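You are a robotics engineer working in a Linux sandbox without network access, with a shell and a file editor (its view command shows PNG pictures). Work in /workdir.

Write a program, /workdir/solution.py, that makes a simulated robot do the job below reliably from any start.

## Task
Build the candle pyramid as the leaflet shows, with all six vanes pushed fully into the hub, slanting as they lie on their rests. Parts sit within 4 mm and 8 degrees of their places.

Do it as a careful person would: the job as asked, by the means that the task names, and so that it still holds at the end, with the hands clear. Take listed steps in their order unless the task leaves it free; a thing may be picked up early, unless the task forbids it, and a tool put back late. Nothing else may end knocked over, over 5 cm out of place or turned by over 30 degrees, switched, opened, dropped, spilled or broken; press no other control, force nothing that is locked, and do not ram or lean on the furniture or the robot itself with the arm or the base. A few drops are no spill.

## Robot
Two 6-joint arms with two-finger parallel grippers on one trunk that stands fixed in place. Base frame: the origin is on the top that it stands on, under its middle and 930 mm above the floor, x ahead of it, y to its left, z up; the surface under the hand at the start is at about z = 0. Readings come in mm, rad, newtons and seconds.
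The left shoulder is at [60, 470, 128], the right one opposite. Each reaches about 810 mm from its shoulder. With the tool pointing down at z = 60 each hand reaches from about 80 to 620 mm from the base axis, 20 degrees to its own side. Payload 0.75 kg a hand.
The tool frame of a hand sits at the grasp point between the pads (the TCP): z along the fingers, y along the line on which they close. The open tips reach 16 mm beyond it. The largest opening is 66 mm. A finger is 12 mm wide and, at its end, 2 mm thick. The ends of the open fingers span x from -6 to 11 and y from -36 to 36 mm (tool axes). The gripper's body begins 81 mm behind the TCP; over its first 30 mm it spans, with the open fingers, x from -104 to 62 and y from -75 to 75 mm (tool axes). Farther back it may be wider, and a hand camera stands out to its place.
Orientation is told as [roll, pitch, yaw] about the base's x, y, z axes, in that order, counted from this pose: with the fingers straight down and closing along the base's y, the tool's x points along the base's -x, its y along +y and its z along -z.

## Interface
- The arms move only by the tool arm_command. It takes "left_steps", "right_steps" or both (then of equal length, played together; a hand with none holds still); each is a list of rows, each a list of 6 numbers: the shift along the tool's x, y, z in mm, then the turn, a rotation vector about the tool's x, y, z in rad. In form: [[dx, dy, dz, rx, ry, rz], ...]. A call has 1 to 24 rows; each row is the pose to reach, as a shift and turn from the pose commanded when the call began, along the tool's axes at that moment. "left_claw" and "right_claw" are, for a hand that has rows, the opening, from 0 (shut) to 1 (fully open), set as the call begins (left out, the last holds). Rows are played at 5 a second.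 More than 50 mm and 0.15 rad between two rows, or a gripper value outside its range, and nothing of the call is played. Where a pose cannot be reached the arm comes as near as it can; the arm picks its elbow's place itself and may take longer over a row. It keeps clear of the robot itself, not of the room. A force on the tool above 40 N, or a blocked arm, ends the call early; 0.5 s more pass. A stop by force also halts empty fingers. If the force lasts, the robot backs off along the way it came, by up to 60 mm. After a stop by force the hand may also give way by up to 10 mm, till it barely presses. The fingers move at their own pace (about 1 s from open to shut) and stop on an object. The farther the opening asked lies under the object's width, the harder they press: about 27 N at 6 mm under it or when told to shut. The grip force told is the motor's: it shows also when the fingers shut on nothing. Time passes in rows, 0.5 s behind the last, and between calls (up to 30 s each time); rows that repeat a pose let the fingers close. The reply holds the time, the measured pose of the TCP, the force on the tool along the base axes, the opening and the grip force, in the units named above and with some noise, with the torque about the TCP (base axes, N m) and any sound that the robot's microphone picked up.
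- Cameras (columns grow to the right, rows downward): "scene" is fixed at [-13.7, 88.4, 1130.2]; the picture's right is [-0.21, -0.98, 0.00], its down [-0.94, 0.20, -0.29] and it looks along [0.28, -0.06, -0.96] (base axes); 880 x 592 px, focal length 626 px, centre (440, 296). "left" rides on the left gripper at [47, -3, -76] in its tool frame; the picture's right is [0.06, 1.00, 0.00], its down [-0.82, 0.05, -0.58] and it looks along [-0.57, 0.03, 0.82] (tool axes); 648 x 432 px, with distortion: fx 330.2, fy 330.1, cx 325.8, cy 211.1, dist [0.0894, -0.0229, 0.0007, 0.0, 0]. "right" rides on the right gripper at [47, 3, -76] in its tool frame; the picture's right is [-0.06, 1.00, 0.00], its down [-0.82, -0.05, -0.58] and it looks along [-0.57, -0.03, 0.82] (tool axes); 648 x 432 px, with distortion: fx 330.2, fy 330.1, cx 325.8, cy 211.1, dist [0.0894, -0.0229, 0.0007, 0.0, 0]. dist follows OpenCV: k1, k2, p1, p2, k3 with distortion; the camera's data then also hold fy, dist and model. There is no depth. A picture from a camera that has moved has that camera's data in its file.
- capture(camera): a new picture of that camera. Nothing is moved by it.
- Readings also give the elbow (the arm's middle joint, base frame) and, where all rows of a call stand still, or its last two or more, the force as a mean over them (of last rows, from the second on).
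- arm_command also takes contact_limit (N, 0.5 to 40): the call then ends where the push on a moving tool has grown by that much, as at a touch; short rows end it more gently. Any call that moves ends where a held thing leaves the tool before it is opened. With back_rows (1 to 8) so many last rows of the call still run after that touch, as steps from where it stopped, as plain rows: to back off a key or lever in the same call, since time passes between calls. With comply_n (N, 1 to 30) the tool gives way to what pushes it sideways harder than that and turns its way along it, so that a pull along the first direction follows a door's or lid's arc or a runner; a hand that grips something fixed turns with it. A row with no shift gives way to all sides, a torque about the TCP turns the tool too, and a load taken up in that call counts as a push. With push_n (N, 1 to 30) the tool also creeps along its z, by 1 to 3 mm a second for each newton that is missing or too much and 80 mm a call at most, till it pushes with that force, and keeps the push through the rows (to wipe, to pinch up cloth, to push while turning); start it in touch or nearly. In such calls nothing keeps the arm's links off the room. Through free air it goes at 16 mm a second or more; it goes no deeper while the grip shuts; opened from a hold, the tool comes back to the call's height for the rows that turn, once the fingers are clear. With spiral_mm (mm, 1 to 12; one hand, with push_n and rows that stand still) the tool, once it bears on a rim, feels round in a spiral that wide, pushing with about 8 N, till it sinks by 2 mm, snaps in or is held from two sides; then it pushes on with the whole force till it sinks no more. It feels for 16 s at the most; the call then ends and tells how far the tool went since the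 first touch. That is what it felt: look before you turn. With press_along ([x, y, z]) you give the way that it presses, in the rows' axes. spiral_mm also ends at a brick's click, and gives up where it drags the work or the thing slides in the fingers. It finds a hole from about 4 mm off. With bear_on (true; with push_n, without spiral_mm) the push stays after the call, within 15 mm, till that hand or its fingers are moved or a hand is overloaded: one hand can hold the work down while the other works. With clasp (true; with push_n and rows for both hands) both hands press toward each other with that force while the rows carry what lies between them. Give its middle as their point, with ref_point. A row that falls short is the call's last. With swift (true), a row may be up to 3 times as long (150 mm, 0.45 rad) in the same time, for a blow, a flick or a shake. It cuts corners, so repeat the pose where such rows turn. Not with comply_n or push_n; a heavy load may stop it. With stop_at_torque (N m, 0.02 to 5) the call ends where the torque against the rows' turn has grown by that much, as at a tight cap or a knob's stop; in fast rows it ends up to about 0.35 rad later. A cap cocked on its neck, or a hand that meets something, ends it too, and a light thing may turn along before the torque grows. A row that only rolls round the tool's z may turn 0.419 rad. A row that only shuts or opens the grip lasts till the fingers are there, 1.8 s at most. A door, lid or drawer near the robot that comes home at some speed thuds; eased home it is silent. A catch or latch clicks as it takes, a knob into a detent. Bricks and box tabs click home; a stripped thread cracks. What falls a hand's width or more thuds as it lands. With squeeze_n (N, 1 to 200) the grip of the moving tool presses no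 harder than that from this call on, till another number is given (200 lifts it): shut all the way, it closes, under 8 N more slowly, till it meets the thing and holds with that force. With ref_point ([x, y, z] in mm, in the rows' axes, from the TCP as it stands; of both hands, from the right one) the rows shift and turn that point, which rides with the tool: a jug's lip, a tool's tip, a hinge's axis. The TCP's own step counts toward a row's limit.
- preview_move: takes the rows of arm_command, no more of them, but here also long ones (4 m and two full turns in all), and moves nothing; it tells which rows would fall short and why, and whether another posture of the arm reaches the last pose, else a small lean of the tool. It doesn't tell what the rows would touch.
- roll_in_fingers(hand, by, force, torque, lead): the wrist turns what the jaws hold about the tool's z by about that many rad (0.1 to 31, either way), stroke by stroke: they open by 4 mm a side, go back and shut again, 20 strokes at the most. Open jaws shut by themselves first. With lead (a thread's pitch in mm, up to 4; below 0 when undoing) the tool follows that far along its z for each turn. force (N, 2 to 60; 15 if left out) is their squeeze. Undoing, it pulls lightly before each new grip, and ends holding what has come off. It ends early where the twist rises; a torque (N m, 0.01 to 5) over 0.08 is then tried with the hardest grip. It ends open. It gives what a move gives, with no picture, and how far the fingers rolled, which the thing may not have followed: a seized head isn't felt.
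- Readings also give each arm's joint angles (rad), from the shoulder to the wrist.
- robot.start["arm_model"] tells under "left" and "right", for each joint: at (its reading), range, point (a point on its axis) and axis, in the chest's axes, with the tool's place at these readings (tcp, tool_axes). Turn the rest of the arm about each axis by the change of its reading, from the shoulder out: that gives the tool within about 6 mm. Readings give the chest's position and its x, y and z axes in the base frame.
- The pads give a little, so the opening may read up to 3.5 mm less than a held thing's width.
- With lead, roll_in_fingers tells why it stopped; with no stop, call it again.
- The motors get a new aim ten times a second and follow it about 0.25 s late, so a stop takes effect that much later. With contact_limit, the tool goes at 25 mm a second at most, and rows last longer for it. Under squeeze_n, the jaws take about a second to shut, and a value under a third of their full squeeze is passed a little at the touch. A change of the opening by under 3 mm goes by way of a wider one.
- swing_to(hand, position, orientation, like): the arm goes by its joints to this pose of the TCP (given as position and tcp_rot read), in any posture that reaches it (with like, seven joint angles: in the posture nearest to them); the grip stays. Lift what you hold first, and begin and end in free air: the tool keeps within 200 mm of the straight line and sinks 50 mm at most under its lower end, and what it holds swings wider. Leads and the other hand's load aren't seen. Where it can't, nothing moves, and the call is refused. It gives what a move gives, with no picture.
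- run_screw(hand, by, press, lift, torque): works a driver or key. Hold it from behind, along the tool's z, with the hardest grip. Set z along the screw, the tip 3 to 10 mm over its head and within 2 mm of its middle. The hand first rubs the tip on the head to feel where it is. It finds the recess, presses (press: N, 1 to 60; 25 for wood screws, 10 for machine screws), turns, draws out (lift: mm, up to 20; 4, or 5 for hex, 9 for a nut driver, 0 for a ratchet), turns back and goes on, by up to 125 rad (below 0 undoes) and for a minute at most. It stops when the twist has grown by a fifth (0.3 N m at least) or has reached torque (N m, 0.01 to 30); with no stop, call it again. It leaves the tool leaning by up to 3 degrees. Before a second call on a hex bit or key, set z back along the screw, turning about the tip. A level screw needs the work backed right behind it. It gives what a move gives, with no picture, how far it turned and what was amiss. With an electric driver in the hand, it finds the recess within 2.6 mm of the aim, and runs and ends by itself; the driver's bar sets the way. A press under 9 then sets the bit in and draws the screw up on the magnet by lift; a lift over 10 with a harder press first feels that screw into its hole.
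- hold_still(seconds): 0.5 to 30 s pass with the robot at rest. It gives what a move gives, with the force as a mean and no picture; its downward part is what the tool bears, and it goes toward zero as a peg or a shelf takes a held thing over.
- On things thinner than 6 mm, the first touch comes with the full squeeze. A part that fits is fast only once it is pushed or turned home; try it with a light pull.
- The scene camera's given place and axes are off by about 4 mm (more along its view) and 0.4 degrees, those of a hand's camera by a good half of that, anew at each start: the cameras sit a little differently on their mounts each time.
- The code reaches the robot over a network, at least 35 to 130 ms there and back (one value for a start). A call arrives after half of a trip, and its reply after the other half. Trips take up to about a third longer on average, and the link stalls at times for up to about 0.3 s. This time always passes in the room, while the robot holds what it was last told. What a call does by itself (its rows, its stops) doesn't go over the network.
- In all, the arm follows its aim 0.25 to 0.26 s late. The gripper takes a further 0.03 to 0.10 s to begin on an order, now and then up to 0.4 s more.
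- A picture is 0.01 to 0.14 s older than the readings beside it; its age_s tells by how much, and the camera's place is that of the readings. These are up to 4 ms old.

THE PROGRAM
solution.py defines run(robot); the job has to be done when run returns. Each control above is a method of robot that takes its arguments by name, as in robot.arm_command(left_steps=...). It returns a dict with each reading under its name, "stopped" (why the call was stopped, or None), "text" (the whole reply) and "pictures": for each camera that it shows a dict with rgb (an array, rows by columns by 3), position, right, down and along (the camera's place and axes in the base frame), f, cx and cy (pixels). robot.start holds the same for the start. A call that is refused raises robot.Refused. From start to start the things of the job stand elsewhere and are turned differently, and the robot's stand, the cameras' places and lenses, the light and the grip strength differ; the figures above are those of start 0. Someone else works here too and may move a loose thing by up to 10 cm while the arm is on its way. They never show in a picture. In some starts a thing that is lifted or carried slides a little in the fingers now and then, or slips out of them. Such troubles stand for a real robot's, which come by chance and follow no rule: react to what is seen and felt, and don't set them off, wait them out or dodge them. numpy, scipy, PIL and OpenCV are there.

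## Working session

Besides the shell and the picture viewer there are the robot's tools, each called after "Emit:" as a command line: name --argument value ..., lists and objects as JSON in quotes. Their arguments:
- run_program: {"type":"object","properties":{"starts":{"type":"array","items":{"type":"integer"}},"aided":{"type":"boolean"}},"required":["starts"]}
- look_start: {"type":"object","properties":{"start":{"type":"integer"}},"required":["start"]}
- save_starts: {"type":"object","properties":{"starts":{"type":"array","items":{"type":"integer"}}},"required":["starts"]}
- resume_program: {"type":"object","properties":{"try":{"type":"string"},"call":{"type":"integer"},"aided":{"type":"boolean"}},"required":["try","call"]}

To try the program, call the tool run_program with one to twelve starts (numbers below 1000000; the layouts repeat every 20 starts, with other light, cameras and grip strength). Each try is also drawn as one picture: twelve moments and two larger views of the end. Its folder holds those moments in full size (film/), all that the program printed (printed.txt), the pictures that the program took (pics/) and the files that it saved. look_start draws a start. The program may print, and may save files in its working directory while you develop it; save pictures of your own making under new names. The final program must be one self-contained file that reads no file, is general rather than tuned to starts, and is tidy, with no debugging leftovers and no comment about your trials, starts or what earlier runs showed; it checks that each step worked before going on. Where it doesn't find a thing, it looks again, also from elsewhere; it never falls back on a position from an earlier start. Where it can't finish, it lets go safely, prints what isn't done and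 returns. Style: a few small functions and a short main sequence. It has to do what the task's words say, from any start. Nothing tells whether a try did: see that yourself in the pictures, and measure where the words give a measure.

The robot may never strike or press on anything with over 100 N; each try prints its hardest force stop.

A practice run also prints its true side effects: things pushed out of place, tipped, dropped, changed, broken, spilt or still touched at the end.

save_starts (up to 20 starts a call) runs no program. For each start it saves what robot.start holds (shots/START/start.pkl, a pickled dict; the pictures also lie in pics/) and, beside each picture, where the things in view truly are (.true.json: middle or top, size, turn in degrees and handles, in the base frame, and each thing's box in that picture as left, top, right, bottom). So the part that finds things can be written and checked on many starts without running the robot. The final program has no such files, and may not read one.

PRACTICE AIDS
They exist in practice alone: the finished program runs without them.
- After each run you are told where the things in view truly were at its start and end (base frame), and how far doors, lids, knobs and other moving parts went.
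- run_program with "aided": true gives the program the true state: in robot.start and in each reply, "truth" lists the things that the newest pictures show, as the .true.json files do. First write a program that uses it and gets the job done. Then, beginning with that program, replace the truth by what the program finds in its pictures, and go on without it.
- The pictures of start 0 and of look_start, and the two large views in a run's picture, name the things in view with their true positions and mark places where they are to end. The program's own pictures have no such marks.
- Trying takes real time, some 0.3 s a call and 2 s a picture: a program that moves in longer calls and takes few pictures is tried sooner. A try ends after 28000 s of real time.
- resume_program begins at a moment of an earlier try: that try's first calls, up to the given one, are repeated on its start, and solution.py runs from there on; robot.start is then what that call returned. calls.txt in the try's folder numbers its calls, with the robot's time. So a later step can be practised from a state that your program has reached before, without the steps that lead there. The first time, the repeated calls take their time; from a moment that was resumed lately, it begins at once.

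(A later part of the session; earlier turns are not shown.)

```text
 judged vane True short 0.3 aside 0.0 turned 2.3
The pyramid is built.

start 71: the program ran to its end; ended at 678 s after 495 calls; force stops 0; side effects: pyramid vane0 is still touched; picture: runs/018_start71/film.png
truly, at the start (base frame, mm): green turntable middle [145.0, 249.0, 84.0], turned 124.0 degrees; carol singer middle [440.0, -90.0, 45.0], turned -90.0 degrees; carol singer middle [448.0, -332.0, 42.0], turned 89.0 degrees; carol singer middle [452.0, -43.0, 42.0], turned 15.0 degrees; turned pillar middle [220.0, 385.0, 81.0], turned -90.0 degrees; turned pillar middle [280.0, 385.0, 81.0], turned -90.0 degrees; turned pillar middle [340.0, 385.0, 81.0], turned -90.0 degrees; turned pillar middle [400.0, 385.0, 81.0], turned -90.0 degrees; roof cross middle [422.0, 255.0, 18.0], turned -45.0 degrees; vane hub middle [127.0, -323.0, 20.0], turned -170.0 degrees; pyramid vane middle [209.0, -145.0, 30.0], turned -91.0 degrees; pyramid vane middle [209.0, -277.0, 30.0], turned -91.0 degrees; pyramid vane middle [279.0, -145.0, 30.0], turned -91.0 degrees; pyramid vane middle [279.0, -277.0, 30.0], turned -91.0 degrees; pyramid vane middle [349.0, -145.0, 30.0], turned -91.0 degrees; pyramid vane middle [349.0, -277.0, 30.0], turned -91.0 degrees
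truly, at the end (base frame, mm): green turntable middle [310.0, 40.0, 103.0], turned -123.0 degrees; carol singer middle [293.0, 74.0, 69.0], turned -64.0 degrees; carol singer middle [289.0, 8.0, 69.0], turned 173.0 degrees; carol singer middle [348.0, 38.0, 69.0], turned -34.0 degrees; turned pillar middle [370.0, -20.0, 87.0], turned 0.0 degrees; turned pillar middle [370.0, 100.0, 87.0], turned -90.0 degrees; turned pillar middle [250.0, -20.0, 87.0], turned 165.0 degrees; turned pillar middle [250.0, 100.0, 87.0], turned 165.0 degrees; roof cross middle [310.0, 40.0, 148.0], turned -45.0 degrees; vane hub middle [310.0, 40.0, 186.0], turned 178.0 degrees; pyramid vane middle [274.0, -20.0, 172.0], turned -121.0 degrees; pyramid vane middle [209.0, -277.0, 30.0], turned -91.0 degrees; pyramid vane middle [247.0, 43.0, 173.0], turned 177.0 degrees; pyramid vane middle [279.0, -277.0, 30.0], turned -91.0 degrees; pyramid vane middle [279.0, 96.0, 175.0], turned 119.0 degrees; pyramid vane middle [349.0, -277.0, 30.0], turned -91.0 degrees
 before vane 12 call 494 t669
Setback: no way to put the vane in
== state before vane 12 call 494 t669
Setback: no way to put the vane in
== state before vane 12 call 494 t669
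staging aside
Setback: no place to lay the vane down
== state before vane 12 call 494 t669
Setback: no way to put the vane in
== state before vane 12 call 494 t669
Setback: no way to put the vane in
== state before vane 12 call 494 t669
staging aside
Setback: no place to lay the vane down
== state before vane 12 call 494 t669
Setback: no way to put the vane in
== state before vane 12 call 494 t669
Setback: no way to put the vane in
== state before vane 12 call 494 t669
staging aside
Setback: no place to lay the vane down
== state before vane 12 call 494 t669
Setback: no way to put the vane in
== state before vane 12 call 494 t669
Setback: no way to put the vane in
== state before vane 12 call 494 t669
staging aside
Setback: no place to lay the vane down
== state before vane 12 call 494 t669
Setback: no way to put the vane in
== state before vane 12 call 494 t669
Setback: no way to put the vane in
== state before vane 12 call 494 t669
staging aside
Setback: no place to lay the vane down
== state before vane 12 call 494 t669
Setback: no way to put the vane in
== state before vane 12 call 494 t669
Setback: no way to put the vane in
== state before vane 12 call 494 t669
staging aside
Setback: no place to lay the vane down
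== state before vane 12 call 494 t669
Setback: no way to put the vane in
== state before vane 12 call 494 t669
Setback: no way to put the vane in
== state before vane 12 call 494 t669
staging aside
Setback: no place to lay the vane down
== state before vane 12 call 494 t669
Setback: no way to put the vane in
== state before vane 12 call 494 t669
Setback: no way to put the vane in
== state before vane 12 call 494 t669
staging aside
Setback: no place to lay the vane down
== state before vane 12 call 494 t669
Setback: no way to put the vane in
== state before vane 12 call 494 t669
Setback: no way to put the vane in
== state before vane 12 call 494 t669
staging aside
Setback: no place to lay the vane down
== state before vane 12 call 494 t669
Setback: no way to put the vane in
== state before vane 12 call 494 t669
Setback: no way to put the vane in
== state before vane 12 call 494 t669
staging aside
Setback: no place to lay the vane down
Stopped: the vane step could not be finished
staging aside
While clearing the hands: no place to lay the vane down
Not in place: 4 x vane

start 72: the program ran to its end; ended at 992 s after 741 calls; force stops 0; side effects: none; picture: runs/018_start72/film.png
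truly, at the start (base frame, mm): green turntable middle [136.0, 250.0, 77.0], turned -83.0 degrees; carol singer middle [415.0, -93.0, 42.0], turned -173.0 degrees; carol singer middle [452.0, 18.0, 42.0], turned -122.0 degrees; carol singer middle [444.0, -307.0, 42.0], turned -6.0 degrees; turned pillar middle [220.0, 385.0, 81.0], turned -90.0 degrees; turned pillar middle [280.0, 385.0, 81.0], turned -90.0 degrees; turned pillar middle [340.0, 385.0, 81.0], turned -90.0 degrees; turned pillar middle [400.0, 385.0, 81.0], turned -90.0 degrees; roof cross middle [422.0, 255.0, 18.0], turned -45.0 degrees; vane hub middle [445.0, -374.0, 20.0], turned 167.0 degrees; pyramid vane middle [209.0, -145.0, 30.0], turned -91.0 degrees; pyramid vane middle [209.0, -277.0, 30.0], turned -91.0 degrees; pyramid vane middle [279.0, -145.0, 30.0], turned -91.0 degrees; pyramid vane middle [279.0, -277.0, 30.0], turned -91.0 degrees; pyramid vane middle [349.0, -145.0, 30.0], turned -91.0 degrees; pyramid vane middle [349.0, -277.0, 30.0], turned -91.0 degrees
truly, at the end (base frame, mm): green turntable middle [310.0, 40.0, 103.0], turned -4.0 degrees; carol singer middle [294.0, 74.0, 69.0], turned -147.0 degrees; carol singer middle [348.0, 38.0, 69.0], turned -155.0 degrees; carol singer middle [289.0, 9.0, 69.0], turned 79.0 degrees; turned pillar middle [370.0, -20.0, 87.0], turned -1.0 degrees; turned pillar middle [370.0, 100.0, 87.0], turned -90.0 degrees; turned pillar middle [250.0, -20.0, 87.0], turned 164.0 degrees; turned pillar middle [250.0, 100.0, 87.0], turned 180.0 degrees; roof cross middle [311.0, 41.0, 148.0], turned -45.0 degrees; vane hub middle [310.0, 41.0, 186.0], turned -5.0 degrees; pyramid vane middle [348.0, 92.0, 175.0], turned 54.0 degrees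; pyramid vane middle [274.0, -12.0, 176.0], turned -125.0 degrees; pyramid vane middle [374.0, 35.0, 175.0], turned -5.0 degrees; pyramid vane middle [248.0, 48.0, 175.0], turned 173.0 degrees; pyramid vane middle [338.0, -16.0, 176.0], turned -64.0 degrees; pyramid vane middle [285.0, 99.0, 175.0], turned 113.0 degrees
yaw173.9 cpu0.9
 judged vane True short 0.7 aside 0.0 turned 1.9
 judged vane True short 0.3 aside 0.0 turned 1.3
 judged vane True short 0.6 aside 0.0 turned 2.7
 judged vane True short 0.7 aside 0.0 turned 3.3
 judged vane True short 0.4 aside 0.0 turned 3.7
swing left 2
== state before vane 15 call 708 t940
 judged vane False short 258.7 aside 172.3 turned 34.0
 grasp vane right [-100. -262.   30.] tilt0.0 yaw-90.0 az90 lean20 dn cost 2.2 cpu0.1
 look162 c710 t944 r 1.1mm 0.28d marks 0.73/402 base 0.84 | vane 0.78/99 d0.8,0.7 [-100.4 -262.2   29.4] tilt0.5 yaw-90.5 cpu0.2
  gripped 7.2
   run_in 12 miss [ 0.2 -0.2 -1.1] aside []
 look163 c720 t960 l 0.9mm 0.34d r 1.4mm 0.12d marks 0.79/659 base 0.95 | vane 0.72/192 d1.9,0.8 [-18.3 -26.6 196.5] tilt2.6 yaw-123.8 | hub 0.76/131 d0.5,0.7 [  0.5   0.1 166.1] tilt3.0 yaw-124.5 cpu0.7
   run_in 4 miss [ 0.4 -0.1 -0.4] aside []
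 look164 c723 t964 l 0.5mm 0.03d r 0.7mm 0.15d marks 0.79/646 base 0.95 | vane 0.77/217 d0.2,0.1 [-13.5 -19.6 185.8] tilt2.3 yaw-124.7 | hub 0.79/136 d0.1,0.4 [  0.3   0.1 166.2] tilt3.0 yaw-124.1 cpu0.6
   run_in -3.5 miss [0.5 0.5 1.3] aside [[ 0. -0.  0.]]
 peek165 c726 t967 | vane 0.76/203 d0.8,0.3 | hub 0.88/136 d0.8,2.5 => short 9.3 aside 0.2 rot [-0.3  2.6  0.5] miss [-0.1  0.1 -0. ] 
 peek166 c729 t970 | vane 0.69/170 d1.0,0.7 | hub 0.72/121 d0.4,0.7 => short 1.0 aside 0.4 rot [-0.  -0.6  0.2] miss [-0.3  0.2 -0. ] 
 look167 c735 t976 l 0.3mm 0.04d r 0.8mm 0.15d marks 0.77/510 base 0.91 | vane 0.77/233 d0.6,5.4 [ -4.9  -6.6 178.2] tilt2.4 yaw-124.8 | hub 0.81/221 d0.6,2.0 [  0.5   0.4 165.8] tilt1.2 yaw-125.1 cpu0.7
 judged vane True short 1.0 aside 0.0 turned 3.6
 look168 c739 t983 l 1.5mm 0.27d r 1.3mm 0.28d marks 0.83/881 base 0.91 | hub 0.87/201 d0.6,0.6 [  0.2   0.2 166.3] tilt1.1 yaw-124.9 | vane 0.92/156 d0.8,0.9 [  4.   -7.  177.6] tilt1.9 yaw-63.7 | vane 0.72/114 d0.5,1.1 [  9.2  -0.5 177.5] tilt2.4 yaw-4.3 | vane 0.98/190 d0.8,0.5 [  5.9   8.1 177.4] tilt2.5 yaw54.0 | vane 0.94/257 d0.4,1.1 [ -3.2   8.3 177.7] tilt2.3 yaw113.3 | vane 0.93/238 d0.2,0.9 [ -8.    1.2 177.7] tilt2.0 yaw173.2 | vane 0.96/301 d1.0,2.5 [ -4.2  -6.4 177.6] tilt2.1 yaw-125.2 cpu1.1
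 judged vane True short -0.0 aside 0.0 turned 2.3
 judged vane True short 0.7 aside 0.0 turned 1.5
 judged vane True short 1.3 aside 0.0 turned 2.3
 judged vane True short 0.6 aside 0.0 turned 3.3
 judged vane True short 0.3 aside 0.0 turned 3.6
 judged vane True short -0.0 aside 0.0 turned 3.1
The pyramid is built.

start 73: the program ran to its end; ended at 1321 s after 1076 calls; force stops 0; side effects: none; picture: runs/018_start73/film.png
truly, at the start (base frame, mm): green turntable middle [155.0, 221.0, 77.0], turned 116.0 degrees; carol singer middle [508.0, 15.0, 42.0], turned 16.0 degrees; carol singer middle [506.0, -433.0, 10.0], turned 5.0 degrees; carol singer middle [220.0, -99.0, 42.0], turned 98.0 degrees; turned pillar middle [270.0, 335.0, 81.0], turned -90.0 degrees; turned pillar middle [330.0, 335.0, 81.0], turned -90.0 degrees; turned pillar middle [390.0, 335.0, 81.0], turned -90.0 degrees; turned pillar middle [450.0, 335.0, 81.0], turned -90.0 degrees; roof cross middle [472.0, 205.0, 18.0], turned -45.0 degrees; vane hub middle [490.0, -335.0, 32.0], turned -90.0 degrees; pyramid vane middle [259.0, -195.0, 30.0], turned -91.0 degrees; pyramid vane middle [259.0, -327.0, 30.0], turned -91.0 degrees; pyramid vane middle [329.0, -195.0, 30.0], turned -91.0 degrees; pyramid vane middle [329.0, -327.0, 30.0], turned -91.0 degrees; pyramid vane middle [399.0, -195.0, 30.0], turned -91.0 degrees; pyramid vane middle [399.0, -327.0, 30.0], turned -91.0 degrees
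truly, at the end (base frame, mm): green turntable middle [361.0, -9.0, 103.0], turned -134.0 degrees; carol singer middle [351.0, 27.0, 69.0], turned -29.0 degrees; carol singer middle [334.0, -36.0, 69.0], turned 140.0 degrees; carol singer middle [398.0, -19.0, 69.0], turned 37.0 degrees; turned pillar middle [421.0, -69.0, 87.0], turned 0.0 degrees; turned pillar middle [421.0, 51.0, 87.0], turned -60.0 degrees; turned pillar middle [301.0, -69.0, 87.0], turned 165.0 degrees; turned pillar middle [301.0, 51.0, 87.0], turned -166.0 degrees; roof cross middle [361.0, -9.0, 148.0], turned -135.0 degrees; vane hub middle [361.0, -9.0, 186.0], turned 111.0 degrees; pyramid vane middle [339.0, 51.0, 175.0], turned 109.0 degrees; pyramid vane middle [382.0, -69.0, 176.0], turned -70.0 degrees; pyramid vane middle [401.0, 42.0, 175.0], turned 51.0 degrees; pyramid vane middle [318.0, -59.0, 175.0], turned -131.0 degrees; pyramid vane middle [424.0, -20.0, 175.0], turned -10.0 degrees; pyramid vane middle [298.0, 3.0, 175.0], turned 169.0 degrees
efore rotor 13 call 1057 t1280
 look259 c1061 t1285 l 0.7mm 0.06d r 0.6mm 0.19d marks 0.78/643 base 0.87 | hub 0.91/179 d1.0,0.6 [  0.5   0.9 166.3] tilt0.4 yaw-68.7 | vane 0.66/63 d0.3,0.8 [  6.2   8.  177.5] tilt1.9 yaw49.5 | vane 0.72/62 d1.5,0.8 [ -2.5   8.8 177.6] tilt2.2 yaw111.0 | vane 0.89/174 d0.3,0.9 [ -8.2   2.2 177.7] tilt2.7 yaw168.6 | vane 0.94/217 d0.3,1.5 [ -5.2  -6.1 177.4] tilt2.2 yaw-130.6 | vane 0.91/199 d0.7,0.8 [  4.5  -8.4 177.6] tilt2.6 yaw-71.1 | vane 0.86/119 d0.5,1.7 [  9.4  -0.3 177.6] tilt1.6 yaw-10.8 cpu1.0
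 judged vane True short 0.9 aside 0.0 turned 2.7
 judged vane True short 0.4 aside 0.0 turned 2.6
 judged vane True short 0.7 aside 0.0 turned 4.0
 judged vane True short 0.8 aside 0.0 turned 2.9
 judged vane True short 1.8 aside 0.0 turned 3.3
 judged vane True short 0.7 aside 0.0 turned 2.4
  gripped 0.0
 look260 c1070 t1303 l 0.8mm 0.10d r 0.5mm 0.06d marks 0.85/819 base 0.90 | hub 0.85/181 d0.6,0.6 [  1.4   0.7 166.1] tilt0.5 yaw-128.8 | vane 0.30/24 d0.5,1.5 [ 10.   -0.5 177.1] tilt1.5 yaw-10.5 | vane 0.53/60 d1.2,0.9 [  7.7   8.2 177.2] tilt2.3 yaw51.6 | vane 0.85/106 d0.2,0.3 [ -1.7   9.  177.3] tilt2.5 yaw108.4 | vane 0.95/276 d0.7,1.1 [ -8.    2.1 177.5] tilt2.5 yaw168.9 | vane 0.94/280 d0.3,1.1 [ -4.7  -7.4 177.2] tilt2.6 yaw-131.1 | vane 0.48/67 d0.9,0.7 [  5.2  -8.3 177.3] tilt1.7 yaw-70.9 cpu1.1
 judged vane True short 0.4 aside 0.0 turned 2.2
 judged vane True short 1.5 aside 0.0 turned 2.2
 judged vane True short 0.7 aside 0.0 turned 4.0
 judged vane True short 1.4 aside 0.0 turned 3.7
 judged vane True short 2.0 aside 0.0 turned 3.7
 judged vane True short 1.5 aside 0.0 turned 2.5
swing left 0
 look261 c1074 t1312 l 1.2mm 0.13d r 0.7mm 0.17d marks 0.88/938 base 0.93 | hub 0.92/189 d0.7,0.6 [  0.7   0.7 166.3] tilt0.6 yaw-128.3 | vane 0.77/180 d1.7,0.8 [ 10.9  -0.9 177.4] tilt2.0 yaw-9.5 | vane 0.94/220 d0.6,1.2 [  7.3   8.6 177.5] tilt2.5 yaw51.6 | vane 0.94/259 d0.3,0.3 [ -2.5   8.9 177.6] tilt2.4 yaw109.3 | vane 0.97/262 d0.6,0.6 [ -8.2   2.  177.7] tilt2.5 yaw168.9 | vane 0.97/262 d0.4,0.8 [ -5.1  -7.1 177.5] tilt2.7 yaw-131.1 | vane 0.82/137 d0.8,0.5 [  4.3  -7.5 177.5] tilt2.0 yaw-70.4 cpu1.2
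 judged vane True short 2.1 aside 0.0 turned 1.9
 judged vane True short 2.0 aside 0.0 turned 2.5
 judged vane True short 0.6 aside 0.0 turned 3.7
 judged vane True short 0.9 aside 0.0 turned 4.2
 judged vane True short 1.6 aside 0.0 turned 4.3
 judged vane True short 0.7 aside 0.0 turned 2.7
The pyramid is built.

start 74: the program ran to its end; ended at 959 s after 729 calls; force stops 0; side effects: none; picture: runs/018_start74/film.png
truly, at the start (base frame, mm): green turntable middle [141.0, 178.0, 84.0], turned 95.0 degrees; carol singer middle [496.0, -239.0, 22.0], turned -90.0 degrees; carol singer middle [142.0, -201.0, 30.0], turned 10.0 degrees; carol singer middle [496.0, -292.0, 22.0], turned 90.0 degrees; turned pillar middle [220.0, 285.0, 81.0], turned -90.0 degrees; turned pillar middle [280.0, 285.0, 81.0], turned -90.0 degrees; turned pillar middle [340.0, 285.0, 81.0], turned -90.0 degrees; turned pillar middle [400.0, 285.0, 81.0], turned -90.0 degrees; roof cross middle [422.0, 155.0, 18.0], turned -45.0 degrees; vane hub middle [421.0, -468.0, 20.0], turned 41.0 degrees; pyramid vane middle [209.0, -245.0, 30.0], turned -91.0 degrees; pyramid vane middle [209.0, -377.0, 30.0], turned -91.0 degrees; pyramid vane middle [279.0, -245.0, 30.0], turned -91.0 degrees; pyramid vane middle [279.0, -377.0, 30.0], turned -91.0 degrees; pyramid vane middle [349.0, -245.0, 30.0], turned -91.0 degrees; pyramid vane middle [349.0, -377.0, 30.0], turned -91.0 degrees
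truly, at the end (base frame, mm): green turntable middle [310.0, -60.0, 103.0], turned -148.0 degrees; carol singer middle [309.0, -22.0, 69.0], turned -124.0 degrees; carol singer middle [278.0, -80.0, 69.0], turned 43.0 degrees; turned pillar middle [370.0, -120.0, 87.0], turned 30.0 degrees; turned pillar middle [370.0, 0.0, 87.0], turned -180.0 degrees; turned pillar middle [250.0, -120.0, 87.0], turned 150.0 degrees; turned pillar middle [250.0, 0.0, 87.0], turned -165.0 degrees; roof cross middle [311.0, -60.0, 148.0], turned -135.0 degrees; vane hub middle [311.0, -60.0, 186.0], turned -126.0 degrees; pyramid vane middle [349.0, -9.0, 175.0], turned 52.0 degrees; pyramid vane middle [274.0, -112.0, 175.0], turned -125.0 degrees; pyramid vane middle [374.0, -67.0, 175.0], turned -6.0 degrees; pyramid vane middle [248.0, -51.0, 176.0], turned 172.0 degrees; pyramid vane middle [338.0, -118.0, 175.0], turned -65.0 degrees; pyramid vane middle [286.0, -1.0, 176.0], turned 112.0 degrees; spare bar lamp middle [128.0, 667.0, 11.0], turned -172.0 degrees
 push
== state before press 15 call 710 t930
 look163 c714 t934 l 0.4mm 0.15d r 1.3mm 0.09d marks 0.84/823 base 0.94 | hub 0.90/179 d0.4,0.6 [  0.4   0.4 166.3] tilt1.1 yaw-126.3 | vane 0.87/108 d0.3,0.9 [  4.7  -8.3 177.4] tilt2.5 yaw-65.1 | vane 0.29/34 d0.3,0.6 [  8.3  -0.4 177.2] tilt2.1 yaw-6.5 | vane 0.50/20 d0.0,0.3 [  5.4   6.9 177.2] tilt2.4 yaw51.4 | vane 0.82/184 d0.5,0.4 [ -2.7   8.2 177.6] tilt2.5 yaw111.5 | vane 0.89/212 d0.3,0.6 [ -7.9   1.3 177.8] tilt2.0 yaw172.0 | vane 0.90/274 d0.6,0.5 [ -5.6  -7.4 177.9] tilt2.5 yaw-124.8 cpu1.1
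 judged vane True short 1.4 aside 0.0 turned 3.0
 judged vane True short -0.1 aside 0.0 turned 1.2
 judged vane True short -0.1 aside 0.0 turned 3.1
 judged vane True short 0.3 aside 0.0 turned 3.8
 judged vane True short 0.3 aside 0.0 turned 3.4
 judged vane True short 1.8 aside 0.0 turned 3.7
  gripped 0.0
 look164 c723 t947 l 1.2mm 0.08d r 1.1mm 0.10d marks 0.84/798 base 0.93 | hub 0.90/179 d0.1,0.5 [  0.4   0.4 166.3] tilt1.2 yaw-125.8 | vane 0.93/119 d0.7,0.5 [  4.4  -7.6 177.5] tilt2.4 yaw-65.1 | vane 0.35/42 d0.1,0.5 [  8.8  -0.4 177.2] tilt2.3 yaw-6.3 | vane 0.56/23 d0.1,0.3 [  5.4   7.  177.3] tilt2.4 yaw51.7 | vane 0.92/199 d0.2,0.2 [ -2.8   8.3 177.6] tilt2.3 yaw111.8 | vane 0.88/215 d0.3,0.3 [ -7.9   1.3 177.8] tilt1.8 yaw172.2 | vane 0.90/271 d1.2,1.0 [ -5.   -7.  177.7] tilt2.2 yaw-125.0 cpu1.0
 judged vane True short 0.7 aside 0.0 turned 2.7
 judged vane True short 0.0 aside 0.0 turned 1.2
 judged vane True short -0.1 aside 0.0 turned 3.2
 judged vane True short 0.3 aside 0.0 turned 3.8
 judged vane True short 0.4 aside 0.0 turned 3.5
 judged vane True short 1.1 aside 0.0 turned 3.2
 look165 c727 t951 l 1.0mm 0.29d r 0.9mm 0.36d marks 0.84/832 base 0.95 | hub 0.90/186 d0.2,0.5 [  0.6   0.7 166.3] tilt1.4 yaw-125.9 | vane 1.00/332 d0.3,0.7 [  4.4  -7.2 177.3] tilt2.2 yaw-65.2 | vane 0.74/132 d0.4,0.4 [  8.9   0.  177.4] tilt2.4 yaw-6.7 | vane 0.90/182 d0.4,1.1 [  5.3   7.  177.4] tilt2.2 yaw52.3 | vane 0.99/211 d0.2,0.6 [ -2.8   8.6 177.5] tilt1.7 yaw112.3 | vane 0.98/264 d0.3,0.8 [ -7.8   1.3 177.7] tilt1.5 yaw172.0 | vane 0.89/235 d0.3,0.6 [ -4.7  -6.8 177.6] tilt2.3 yaw-124.9 cpu1.0
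 judged vane True short 0.4 aside 0.0 turned 2.2
 judged vane True short -0.2 aside 0.0 turned 1.3
 judged vane True short -0.5 aside 0.0 turned 3.1
 judged vane True short 0.5 aside 0.0 turned 3.4
 judged vane True short 0.5 aside 0.0 turned 3.5
 judged vane True short 1.1 aside 0.0 turned 2.9
The pyramid is built.

start 75: the program ran to its end; ended at 539 s after 353 calls; force stops 0; side effects: pyramid pillar3 is still touched; picture: runs/018_start75/film.png
truly, at the start (base frame, mm): green turntable middle [131.0, 141.0, 79.0], turned -7.0 degrees; carol singer middle [496.0, -288.0, 22.0], turned -90.0 degrees; carol singer middle [168.0, -85.0, 42.0], turned 52.0 degrees; carol singer middle [116.0, -282.0, 30.0], turned 30.0 degrees; turned pillar middle [220.0, 285.0, 81.0], turned -90.0 degrees; turned pillar middle [280.0, 285.0, 81.0], turned -90.0 degrees; turned pillar middle [340.0, 285.0, 81.0], turned -90.0 degrees; turned pillar middle [400.0, 285.0, 81.0], turned -90.0 degrees; roof cross middle [422.0, 155.0, 18.0], turned -45.0 degrees; vane hub middle [266.0, -478.0, 20.0], turned -170.0 degrees; pyramid vane middle [209.0, -245.0, 30.0], turned -91.0 degrees; pyramid vane middle [209.0, -377.0, 30.0], turned -91.0 degrees; pyramid vane middle [279.0, -245.0, 30.0], turned -91.0 degrees; pyramid vane middle [279.0, -377.0, 30.0], turned -91.0 degrees; pyramid vane middle [349.0, -245.0, 30.0], turned -91.0 degrees; pyramid vane middle [349.0, -377.0, 30.0], turned -91.0 degrees
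truly, at the end (base frame, mm): green turntable middle [310.0, -60.0, 103.0], turned -8.0 degrees; carol singer middle [348.0, -65.0, 69.0], turned 14.0 degrees; carol singer middle [296.0, -25.0, 69.0], turned 73.0 degrees; carol singer middle [287.0, -89.0, 69.0], turned 83.0 degrees; turned pillar middle [250.0, -120.0, 87.0], turned 14.0 degrees; turned pillar middle [250.0, 0.0, 87.0], turned -89.0 degrees; turned pillar middle [369.0, -120.0, 132.0], turned -15.0 degrees; roof cross middle [422.0, 155.0, 18.0], turned -45.0 degrees; vane hub middle [266.0, -478.0, 20.0], turned -170.0 degrees; pyramid vane middle [209.0, -245.0, 30.0], turned -91.0 degrees; pyramid vane middle [209.0, -377.0, 30.0], turned -91.0 degrees; pyramid vane middle [279.0, -245.0, 30.0], turned -91.0 degrees; pyramid vane middle [279.0, -377.0, 30.0], turned -91.0 degrees; pyramid vane middle [349.0, -245.0, 30.0], turned -91.0 degrees; pyramid vane middle [349.0, -377.0, 30.0], turned -91.0 degrees; pyramid base middle [310.0, -60.0, 27.0], turned -90.0 degrees
-0.7 -2.   3.9] aside [[0. 0. 0.]]
 peek71 c306 t466 | pillar 0.81/320 d2.2,1.3 => short 10.3 aside 1.5 rot [ 0.4 -1.   0.1] miss [ 1.1 -0.9 -0. ] 
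 peek72 c309 t468 | pillar 0.84/330 d0.2,0.2 => short 9.9 aside 1.1 rot [ 0.1 -0.3  0.1] miss [ 0.8 -0.7 -0. ] 
 look73 c312 t470 l 0.6mm 0.03d r 0.2mm 0.02d marks 0.89/893 base 0.91 | pillar 0.82/324 d0.2,0.1 [-60.1  61.   37.1] tilt0.4 yaw0.1 cpu0.5
   run_in -5.0 miss [-1.8 -0.8  3.2] aside [[-0.2  0.2  0. ]]
 peek74 c315 t473 | pillar 0.77/294 d2.3,1.4 => short 9.4 aside 0.4 rot [ 0.8 -1.4  0. ] miss [ 0.4  0.  -0. ] 
 peek75 c318 t475 | pillar 0.82/297 d0.7,0.1 => short 4.9 aside 0.4 rot [ 0.4 -0.5 -0. ] miss [ 0.4  0.1 -0. ] 
 peek76 c321 t476 | pillar 0.81/310 d0.8,0.1 => short 0.2 aside 0.3 rot [ 0.3 -0.2  0.2] miss [ 0.3  0.  -0. ] 
 look77 c327 t481 l 0.6mm 0.08d r 0.3mm 0.03d marks 0.89/911 base 0.91 | pillar 0.78/321 d0.1,0.2 [-59.9  60.4  21.3] tilt0.2 yaw0.1 cpu0.5
 judged pillar True short 0.3 aside 0.0 turned 0.2
== state before pillar 8 call 327 t481
 judged pillar False short -6.0 aside 406.0 turned 0.0
 grasp pillar left [ 90. 345.  15.] tilt0.0 yaw0.0 az-135 lean35 dn cost 2.8 cpu2.2
 look78 c329 t487 l 1.1mm 0.15d marks 0.91/282 base 0.91 | pillar 0.85/165 d1.0,0.1 [ 90.3 345.   16. ] tilt0.1 yaw0.0 cpu0.2
  gripped 18.2
Setback: the left arm cannot reach
== state before pillar 8 call 336 t502
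Setback: the left arm cannot reach
== state before pillar 8 call 338 t504
Setback: the left arm cannot reach
== state before pillar 8 call 340 t507
staging aside
Setback: no place to lay the pillar down
== state before pillar 8 call 340 t507
Setback: the left arm cannot reach
== state before pillar 8 call 342 t510
Setback: the left arm cannot reach
== state before pillar 8 call 344 t514
staging aside
Setback: no place to lay the pillar down
== state before pillar 8 call 344 t514
Setback: the left arm cannot reach
== state before pillar 8 call 346 t519
Setback: the left arm cannot reach
== state before pillar 8 call 348 t522
staging aside
Setback: no place to lay the pillar down
== state before pillar 8 call 348 t522
  route cpu1.5
Setback: the left arm cannot reach
== state before pillar 8 call 350 t531
Setback: the left arm cannot reach
== state before pillar 8 call 352 t534
staging aside
Setback: no place to lay the pillar down
Stopped: the pillar step could not be finished
staging aside
While clearing the hands: no place to lay the pillar down
Not in place: 1 x hub, 1 x pillar, 1 x cross, 6 x vane

start 78: the program ran to its end; ended at 886 s after 714 calls; force stops 0; side effects: none; picture: runs/018_start78/film.png
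truly, at the start (base frame, mm): green turntable middle [180.0, 207.0, 84.0], turned -82.0 degrees; carol singer middle [187.0, -94.0, 30.0], turned -14.0 degrees; carol singer middle [457.0, -255.0, 42.0], turned -120.0 degrees; carol singer middle [430.0, -470.0, 30.0], turned 21.0 degrees; turned pillar middle [270.0, 285.0, 81.0], turned -90.0 degrees; turned pillar middle [330.0, 285.0, 81.0], turned -90.0 degrees; turned pillar middle [390.0, 285.0, 81.0], turned -90.0 degrees; turned pillar middle [450.0, 285.0, 81.0], turned -90.0 degrees; roof cross middle [472.0, 155.0, 18.0], turned -45.0 degrees; vane hub middle [261.0, -477.0, 20.0], turned -93.0 degrees; pyramid vane middle [259.0, -245.0, 30.0], turned -91.0 degrees; pyramid vane middle [259.0, -377.0, 30.0], turned -91.0 degrees; pyramid vane middle [329.0, -245.0, 30.0], turned -91.0 degrees; pyramid vane middle [329.0, -377.0, 30.0], turned -91.0 degrees; pyramid vane middle [399.0, -245.0, 30.0], turned -91.0 degrees; pyramid vane middle [399.0, -377.0, 30.0], turned -91.0 degrees
truly, at the end (base frame, mm): green turntable middle [360.0, -60.0, 103.0], turned 102.0 degrees; carol singer middle [353.0, -23.0, 69.0], turned 14.0 degrees; carol singer middle [333.0, -85.0, 69.0], turned -63.0 degrees; carol singer middle [397.0, -71.0, 69.0], turned 21.0 degrees; turned pillar middle [420.0, -120.0, 87.0], turned 149.0 degrees; turned pillar middle [420.0, 0.0, 87.0], turned -60.0 degrees; turned pillar middle [300.0, -120.0, 87.0], turned 165.0 degrees; turned pillar middle [300.0, 0.0, 87.0], turned -164.0 degrees; roof cross middle [361.0, -59.0, 148.0], turned -135.0 degrees; vane hub middle [361.0, -59.0, 186.0], turned -72.0 degrees; pyramid vane middle [404.0, -13.0, 175.0], turned 47.0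 degrees; pyramid vane middle [319.0, -107.0, 176.0], turned -131.0 degrees; pyramid vane middle [423.0, -72.0, 175.0], turned -12.0 degrees; pyramid vane middle [299.0, -45.0, 175.0], turned 166.0 degrees; pyramid vane middle [381.0, -119.0, 175.0], turned -71.0 degrees; pyramid vane middle [342.0, 1.0, 175.0], turned 106.0 degrees
ue short -0.4 aside 0.0 turned 2.7
 judged vane True short -0.0 aside 0.0 turned 3.0
 judged vane True short 0.8 aside 0.0 turned 4.1
swing left 1
== state before vane 15 call 678 t840
 judged vane False short 243.8 aside 193.1 turned 43.4
 grasp vane right [-100. -262.   30.] tilt0.0 yaw-90.0 az90 lean20 dn cost 2.1 cpu0.2
 look166 c680 t844 r 1.7mm 0.11d marks 0.77/421 base 0.90 | vane 0.80/97 d1.1,0.8 [-100.2 -261.9   28.9] tilt0.6 yaw-90.5 cpu0.2
  gripped 6.8
   run_in 12 miss [-0.2 -0.2 -1.7] aside []
 look167 c690 t859 l 1.5mm 0.22d r 1.1mm 0.13d marks 0.85/562 base 0.95 | vane 0.86/229 d3.1,6.9 [-22.6 -22.8 198.6] tilt8.8 yaw-132.7 | hub 0.87/141 d0.1,1.3 [  0.8   0.2 166.2] tilt2.8 yaw47.6 cpu0.6
   run_in 4 miss [-0.9 -1.2 -2. ] aside []
 look168 c693 t862 l 0.7mm 0.09d r 1.0mm 0.11d marks 0.87/564 base 0.97 | vane 0.85/230 d0.1,0.2 [-18.3 -19.2 184.3] tilt2.2 yaw-132.1 | hub 0.89/152 d0.2,0.5 [  0.7   0.2 166.2] tilt2.8 yaw47.1 cpu0.5
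   run_in -3.5 miss [0.3 0.3 1.3] aside [[ 0. -0.  0.]]
 peek169 c696 t865 | vane 0.70/184 d0.7,0.9 | hub 0.89/153 d0.4,1.6 => short 10.0 aside 0.5 rot [-0.5  3.3  1.2] miss [-0.1  0.1 -0. ] 
 peek170 c699 t867 | vane 0.72/185 d1.0,0.7 | hub 0.84/142 d3.2,3.3 => short 5.7 aside 0.3 rot [ 0.9  1.9 -3.4] miss [ 0.2 -0.2  0. ] 
 peek171 c702 t869 | vane 0.80/193 d1.1,0.3 | hub 0.80/141 d1.1,1.2 => short -0.1 aside 0.5 rot [ 0.2  1.3 -0.5] miss [-0.  0. -0.] 
 look172 c708 t874 l 0.9mm 0.07d r 0.9mm 0.03d marks 0.79/373 base 0.96 | vane 0.85/236 d0.5,4.4 [ -4.8  -5.1 177.5] tilt1.6 yaw-131.2 | hub 0.80/218 d0.6,2.2 [  0.8   0.7 166. ] tilt1.3 yaw48.5 cpu0.7
 judged vane True short 0.1 aside 0.0 turned 2.9
 look173 c712 t878 l 1.5mm 0.13d r 0.8mm 0.17d marks 0.81/978 base 0.91 | hub 0.92/194 d0.4,0.7 [  0.7   0.6 166.2] tilt0.8 yaw48.4 | vane 0.93/216 d1.4,0.2 [  3.6  -7.3 177.4] tilt1.9 yaw-71.0 | vane 0.76/169 d1.1,1.0 [ 10.5  -1.2 177.3] tilt1.8 yaw-11.8 | vane 0.72/157 d0.3,0.8 [  5.8   6.3 177.2] tilt1.8 yaw46.7 | vane 0.98/243 d0.6,0.3 [ -1.8   8.9 177.5] tilt2.1 yaw106.5 | vane 0.98/256 d0.4,0.8 [ -8.1   2.2 177.7] tilt1.8 yaw166.1 | vane 0.86/208 d0.6,2.7 [ -4.6  -5.1 177.7] tilt3.2 yaw-131.7 cpu1.1
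 judged vane True short 0.1 aside 0.0 turned 2.1
 judged vane True short 1.6 aside 0.0 turned 1.1
 judged vane True short -0.7 aside 0.0 turned 2.0
 judged vane True short 0.6 aside 0.0 turned 3.2
 judged vane True short 0.9 aside 0.0 turned 3.5
 judged vane True short -0.3 aside 0.0 turned 4.0
The pyramid is built.

start 79: the program ran to its end; ended at 948 s after 699 calls; force stops 0; side effects: none; picture: runs/018_start79/film.png
truly, at the start (base frame, mm): green turntable middle [132.0, 205.0, 84.0], turned 42.0 degrees; carol singer middle [111.0, 48.0, 10.0], turned 94.0 degrees; carol singer middle [416.0, -306.0, 42.0], turned -13.0 degrees; carol singer middle [316.0, -418.0, 30.0], turned -140.0 degrees; turned pillar middle [220.0, 335.0, 81.0], turned -90.0 degrees; turned pillar middle [280.0, 335.0, 81.0], turned -90.0 degrees; turned pillar middle [340.0, 335.0, 81.0], turned -90.0 degrees; turned pillar middle [400.0, 335.0, 81.0], turned -90.0 degrees; roof cross middle [422.0, 205.0, 18.0], turned -45.0 degrees; vane hub middle [452.0, -421.0, 20.0], turned -43.0 degrees; pyramid vane middle [209.0, -195.0, 30.0], turned -91.0 degrees; pyramid vane middle [209.0, -327.0, 30.0], turned -91.0 degrees; pyramid vane middle [279.0, -195.0, 30.0], turned -91.0 degrees; pyramid vane middle [279.0, -327.0, 30.0], turned -91.0 degrees; pyramid vane middle [349.0, -195.0, 30.0], turned -91.0 degrees; pyramid vane middle [349.0, -327.0, 30.0], turned -91.0 degrees
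truly, at the end (base frame, mm): green turntable middle [310.0, -10.0, 103.0], turned 134.0 degrees; carol singer middle [284.0, 17.0, 69.0], turned 67.0 degrees; carol singer middle [347.0, -1.0, 69.0], turned -44.0 degrees; carol singer middle [300.0, -46.0, 69.0], turned -145.0 degrees; turned pillar middle [371.0, -70.0, 87.0], turned -15.0 degrees; turned pillar middle [370.0, 50.0, 87.0], turned -75.0 degrees; turned pillar middle [250.0, -70.0, 87.0], turned 165.0 degrees; turned pillar middle [250.0, 50.0, 87.0], turned 180.0 degrees; roof cross middle [311.0, -10.0, 148.0], turned -45.0 degrees; vane hub middle [311.0, -10.0, 186.0], turned 116.0 degrees; pyramid vane middle [348.0, 42.0, 175.0], turned 54.0 degrees; pyramid vane middle [275.0, -62.0, 176.0], turned -124.0 degrees; pyramid vane middle [374.0, -15.0, 175.0], turned -4.0 degrees; pyramid vane middle [247.0, -4.0, 175.0], turned 174.0 degrees; pyramid vane middle [340.0, -66.0, 175.0], turned -62.0 degrees; pyramid vane middle [284.0, 48.0, 175.0], turned 114.0 degrees
 vane True short 1.0 aside 0.0 turned 2.9
 judged vane True short 0.8 aside 0.0 turned 3.5
 judged vane True short 0.6 aside 0.0 turned 3.5
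swing left 1
== state before vane 15 call 663 t896
 judged vane False short 255.1 aside 177.1 turned 35.6
 grasp vane right [-100. -262.   30.] tilt0.0 yaw-90.0 az90 lean20 dn cost 2.5 cpu0.2
 look159 c665 t901 r 1.2mm 0.30d marks 0.79/426 base 0.85 | vane 0.92/114 d1.4,0.7 [-100.3 -261.9   28.7] tilt0.4 yaw-90.6 cpu0.2
  gripped 6.7
   run_in 12 miss [ 0.7  0.3 -1.2] aside []
 look160 c675 t916 l 1.3mm 0.30d r 1.0mm 0.16d marks 0.86/664 base 0.96 | vane 0.80/232 d2.1,0.7 [-18.8 -26.4 197.3] tilt1.6 yaw-124.8 | hub 0.79/132 d0.1,0.7 [  0.3   0.1 166.2] tilt3.0 yaw-4.9 cpu0.7
   run_in 4 miss [ 0.9 -0.8 -1.7] aside []
 look161 c678 t919 l 0.5mm 0.03d r 1.1mm 0.12d marks 0.83/648 base 0.95 | vane 0.84/247 d0.1,0.1 [-12.8 -20.  185. ] tilt2.2 yaw-124.9 | hub 0.83/129 d0.1,0.3 [  0.4   0.  166.2] tilt3.1 yaw-5.1 cpu0.6
   run_in -3.5 miss [-0.9 -0.2 -0.1] aside [[ 0. -0.  0.]]
 peek162 c681 t922 | vane 0.77/209 d1.2,0.2 | hub 0.79/161 d0.8,4.8 => short 9.8 aside 0.2 rot [0.2 0.3 1.6] miss [ 0.1 -0.   0. ] 
 peek163 c684 t925 | vane 0.75/179 d1.1,0.3 | hub 0.80/129 d0.4,0.5 => short 2.2 aside 0.1 rot [ 0.2 -0.4  0. ] miss [-0.1  0.1 -0. ] 
 peek164 c687 t926 | vane 0.71/162 d1.6,0.3 | hub 0.76/117 d2.7,1.2 => short 0.0 aside 0.3 rot [0.2 0.8 0.6] miss [-0.  0. -0.] 
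 look165 c693 t932 l 0.4mm 0.03d r 0.9mm 0.11d marks 0.84/524 base 0.95 | vane 0.91/217 d0.7,6.1 [ -4.   -6.4 177.7] tilt2.0 yaw-124.2 | hub 0.80/201 d0.3,4.6 [  0.7   0.2 166.1] tilt1.1 yaw-4.0 cpu0.7
 judged vane True short 0.1 aside 0.0 turned 3.0
 look166 c697 t940 l 1.2mm 0.20d r 0.6mm 0.09d marks 0.84/881 base 0.87 | hub 0.90/211 d0.3,0.6 [  0.5   0.2 166.3] tilt1.0 yaw-4.0 | vane 1.00/253 d0.6,0.3 [  4.4  -7.6 177.3] tilt2.1 yaw-62.5 | vane 0.87/213 d1.5,0.3 [ 10.6  -0.4 177.5] tilt2.4 yaw-4.2 | vane 0.98/229 d0.3,0.4 [  5.9   8.  177.4] tilt2.4 yaw54.2 | vane 0.95/274 d0.2,0.4 [ -3.3   8.2 177.5] tilt2.1 yaw113.9 | vane 0.99/203 d0.3,0.4 [ -8.4   0.9 177.5] tilt1.7 yaw174.0 | vane 0.95/278 d0.3,0.7 [ -4.1  -6.4 177.5] tilt1.7 yaw-124.3 cpu1.1
 judged vane True short 0.4 aside 0.0 turned 2.1
 judged vane True short 1.7 aside 0.0 turned 1.5
 judged vane True short 1.2 aside 0.0 turned 2.8
 judged vane True short 0.7 aside 0.0 turned 3.5
 judged vane True short 1.0 aside 0.0 turned 3.4
 judged vane True short -0.1 aside 0.0 turned 2.4
The pyramid is built.
```

```bash
cd /workdir; for s in 69 71 75; do W=400 dev/ev.sh 018_start$s | awk '!s[substr($0,1,5) substr($0,length($0)-25)]++' | tail -14; done
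```

```text
rot11 c426 t553: T0.2 T0.6 g0.0 T0.1 T0.7 <swing left 1>
van12 c439 t573: raz90/lean20/dn g7.0 > 11.2 6.5 0.0 T0.3
rot12 c469 t607: T0.1 T0.7 T-0.0 g0.0 T0.1 T0.9 T0.2 <swing left 1>
van13 c482 t628: raz90/lean20/dn g6.8 > 11.3 6.5 0.0 F3.1 <the vane is not home in its seat>
van13 c512 t662: F5.3
pre13 c514 t664: T0.1 T1.0 T0.6 T0.2 g0.0 T0.3 T1.2 T0.4 T0.1
rot13 c527 t682: T0.4 T0.7 T1.4 T0.0 g0.0 T0.6 T0.1 T0.4 T0.1 <swing left 2>
van14 c540 t702: raz90/lean20/dn g6.7 > 10.6 1.7 -0.1 F2.9 <the vane is not home in its seat>
van14 c570 t736: rNONE <staging None cpu1.8> <no grasp for the vane>
van15 c572 t738: raz90/lean25/dn g7.2 > 22.1! > 15.8! > 13.9! > 17.0! > 15.4! > 15.8! > 21.1! <the vane does not go into its hole>
van15 c627 t796: <the right arm cannot reach>
van15 c635 t804: <no way to put the vane in>
van15 c635 t804: <staging aside> <no place to lay the vane down>
van15 c635 t804: <staging aside> <no place to lay the vane down> <Stopped: the vane step could not be finished> <staging aside> <While clearing the hands: no place to lay the vane> <Not in place: 2 x vane>
pil7 c235 t323: laz75/lean35/dn g18.0 > 5.6 0.2 T0.1
pil8 c263 t364: laz60/lean25/dn g18.9 > 6.9 0.3 T0.3 T0.2 T0.2 T0.1 T0.3
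cro9 c294 t404: laz-135/lean35/dn g25.3 > 34.1 25.1 17.0 9.2 1.1 0.3 T0.2
hub1 c335 t455: raz-65/lean34/dn g13.8 > 8.2 4.8 4.2 4.1 0.2 T-0.1
van10 c375 t509: raz90/lean20/dn g6.9 > 9.8 1.6 -0.3 T-1.9
rot10 c405 t543: T0.6 g0.0 T0.8 <swing left 1>
van11 c418 t565: raz90/lean20/dn g6.9 > 10.2 1.2 -0.5 F1.4 <the vane is not home in its seat>
van11 c448 t601: F3.9
pre11 c450 t603: T0.9 T0.3 g0.1 T1.0 T0.1
rot11 c463 t622: T0.7 T0.1 g0.0 T1.3 T0.3 <swing left 1>
van12 c476 t642: raz90/lean20/dn g6.9 > 9.3 <the right arm cannot reach>
van12 c494 t669: <no way to put the vane in>
van12 c494 t669: <staging aside> <no place to lay the vane down>
van12 c494 t669: <staging aside> <no place to lay the vane down> <Stopped: the vane step could not be finished> <staging aside> <While clearing the hands: no place to lay the vane> <Not in place: 4 x vane>
sin3 c127 t195: laz-89/lean25/dn g18.6 > 8.5 8.4 > 8.3 4.6 0.3 T0.4
sin4 c172 t255: raz-44/lean35/dn g17.9 > 8.2 1.2 0.3 T0.2 T0.5 T0.3 T0.4
pil5 c213 t309: laz180/lean35/dn g18.4 <the left arm cannot reach>
pil5 c226 t340: <staging aside> <no place to lay the pillar down>
pil5 c226 t340: > 9.7 5.1 0.9 T0.4
pil6 c249 t366: laz-165/lean35/dn g18.0 <the left arm cannot reach>
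pil6 c262 t397: <staging aside> <no place to lay the pillar down>
pil6 c262 t397: > 6.3 0.0 T0.1
pil7 c282 t418: laz-150/lean35/dn g18.7 <the left arm cannot reach>
pil7 c295 t447: <staging aside> <no place to lay the pillar down>
pil7 c295 t447: > 10.3 9.9 > 9.4 4.9 0.2 T0.3
pil8 c327 t481: laz-135/lean35/dn g18.2 <the left arm cannot reach>
pil8 c340 t507: <staging aside> <no place to lay the pillar down>
pil8 c352 t534: <staging aside> <no place to lay the pillar down> <Stopped: the pillar step could not be finished> <staging aside> <While clearing the hands: no place to lay the pill> <Not in place: 1 x hub, 1 x pillar, 1 x cross, 6 x >
```

```bash
cd /workdir; sed -n '/before vane 14 call 540/,/before vane 15 call 572/p' runs/018_start69/printed.txt | cut -c1-230 | tail -14; echo;  sed -n '/before vane 11 call 418/,/before press/p' runs/018_start71/printed.txt | cut -c1-230 | tail -11; echo; sed -n '/before vane 12 call 476/,/before vane 12 call 494/p' runs/018_start71/printed.txt | cut -c1-230 | tail -11
```

```text
 peek128 c558 t728 | vane 0.78/208 d1.3,0.3 | hub 0.88/134 d2.0,2.4 => short 10.6 aside 0.6 rot [0.5 2.4 0.1] miss [ 0.4 -0.3  0. ] 
 peek129 c561 t730 | vane 0.84/213 d0.6,0.5 | hub 0.85/153 d0.3,1.6 => short 1.7 aside 0.3 rot [-1.1 -1.1 -0.7] miss [ 0.1 -0.1  0. ] 
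 peek130 c564 t731 | vane 0.84/209 d0.7,0.3 | hub 0.81/142 d2.5,1.0 => short -0.1 aside 0.5 rot [-0.3 -0.1 -1.1] miss [ 0.2 -0.1  0. ] 
 look131 c570 t736 l 0.3mm 0.06d r 0.7mm 0.06d marks 0.75/412 base 0.93 | vane 0.23/66 d7.2,4.2 [-11.   -1.8 176.8] tilt0.5 yaw-126.3 | hub 0.80/283 d0.8,15.8 [  0.9  -0.1 166. ] tilt3.5 yaw-24.7 cpu0.6
 judged vane False short 2.9 aside 5.0 turned 18.8
Setback: the vane is not home in its seat
== state before vane 14 call 570 t736
 look132 c572 t738 r 0.8mm 0.08d marks 0.79/600 base 0.79 cpu0.2
 identify vane True [ 12.3 115.9  38.6] tilt38.6 yaw-136.4 cpu0.6
 judged vane False short -130.5 aside 133.0 turned 64.8
 grasp vane right [ 12.3 115.9  38.6] tilt38.6 yaw-136.4 None cost inf cpu0.5
 staging None cpu1.8
Setback: no grasp for the vane
== state before vane 15 call 572 t738

 peek105 c436 t591 | vane 0.79/201 d1.3,0.3 | hub 0.83/187 d1.3,2.9 => short 10.2 aside 0.2 rot [0.9 4.1 2.7] miss [-0.1  0.  -0. ] 
 peek106 c439 t594 | vane 0.75/164 d1.3,0.3 | hub 0.79/165 d0.6,1.5 => short 1.2 aside 0.3 rot [ 0.5 -1.2  0.3] miss [-0.1  0.1 -0. ] 
 peek107 c442 t595 | vane 0.77/178 d1.4,0.4 | hub 0.78/138 d2.8,1.1 => short -0.5 aside 0.0 rot [ 0.9 -0.8  0.1] miss [-0.  0. -0.] 
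 look108 c448 t601 l 0.3mm 0.05d r 1.0mm 0.16d marks 0.81/524 base 0.95 | vane 0.26/75 d6.3,5.5 [ -9.9  -3.  174.7] tilt6.7 yaw-123.1 | hub 0.77/330 d0.9,11.7 [  0.7   0.3 165.9] tilt3.5 yaw43.3 cpu0.6
 judged vane False short 1.4 aside 4.8 turned 15.4
Setback: the vane is not home in its seat
== state before vane 11 call 448 t601
 look109 c450 t603 r 1.3mm 0.21d marks 0.82/613 base 0.84 cpu0.2
 identify vane True [ -8.8  -8.  176.8] tilt4.2 yaw-134.2 cpu0.6
 judged vane False short 3.9 aside 0.0 turned 5.7
== state before press 11 call 450 t603

 grasp vane right [-100. -130.   30.] tilt0.0 yaw-90.0 az90 lean20 dn cost 1.4 cpu0.1
 look114 c478 t647 r 1.2mm 0.16d marks 0.81/396 base 0.91 | vane 0.90/138 d1.0,0.8 [-100.2 -129.7   29.1] tilt0.5 yaw-90.6 cpu0.2
  gripped 6.9
   run_in 12 miss [ 0.1 -0.4 -1.2] aside []
 look115 c488 t662 l 1.5mm 0.35d r 1.4mm 0.04d marks 0.86/792 base 0.97 | vane 0.72/197 d9.4,23.6 [-21.9 -30.2 203.3] tilt28.2 yaw-121.2 | hub 0.75/120 d0.3,0.9 [  0.1   0.1 166.2] tilt2.6 yaw-2.1 cpu0.5
   run_in 4 miss [-0.2  0.1  1. ] aside []
 look116 c491 t666 l 0.5mm 0.06d r 0.6mm 0.18d marks 0.85/885 base 0.96 | vane 0.74/207 d0.3,0.6 [-14.5 -21.  186.3] tilt5.6 yaw-122.3 | hub 0.66/113 d0.3,1.6 [  0.1   0.4 166.1] tilt1.7 yaw-0.8 cpu0.6
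   run_in -3.5 miss [-0.1  0.5  1.9] aside [[ 0. -0.  0.]]
 peek117 c494 t669 | vane 0.73/183 d1.4,0.3 | hub 0.73/111 d0.8,1.2 => short 9.3 aside 0.3 rot [-0.3  4.9  1.1] miss [-0.3  0.2 -0. ] 
Setback: the right arm cannot reach
== state before vane 12 call 494 t669
```

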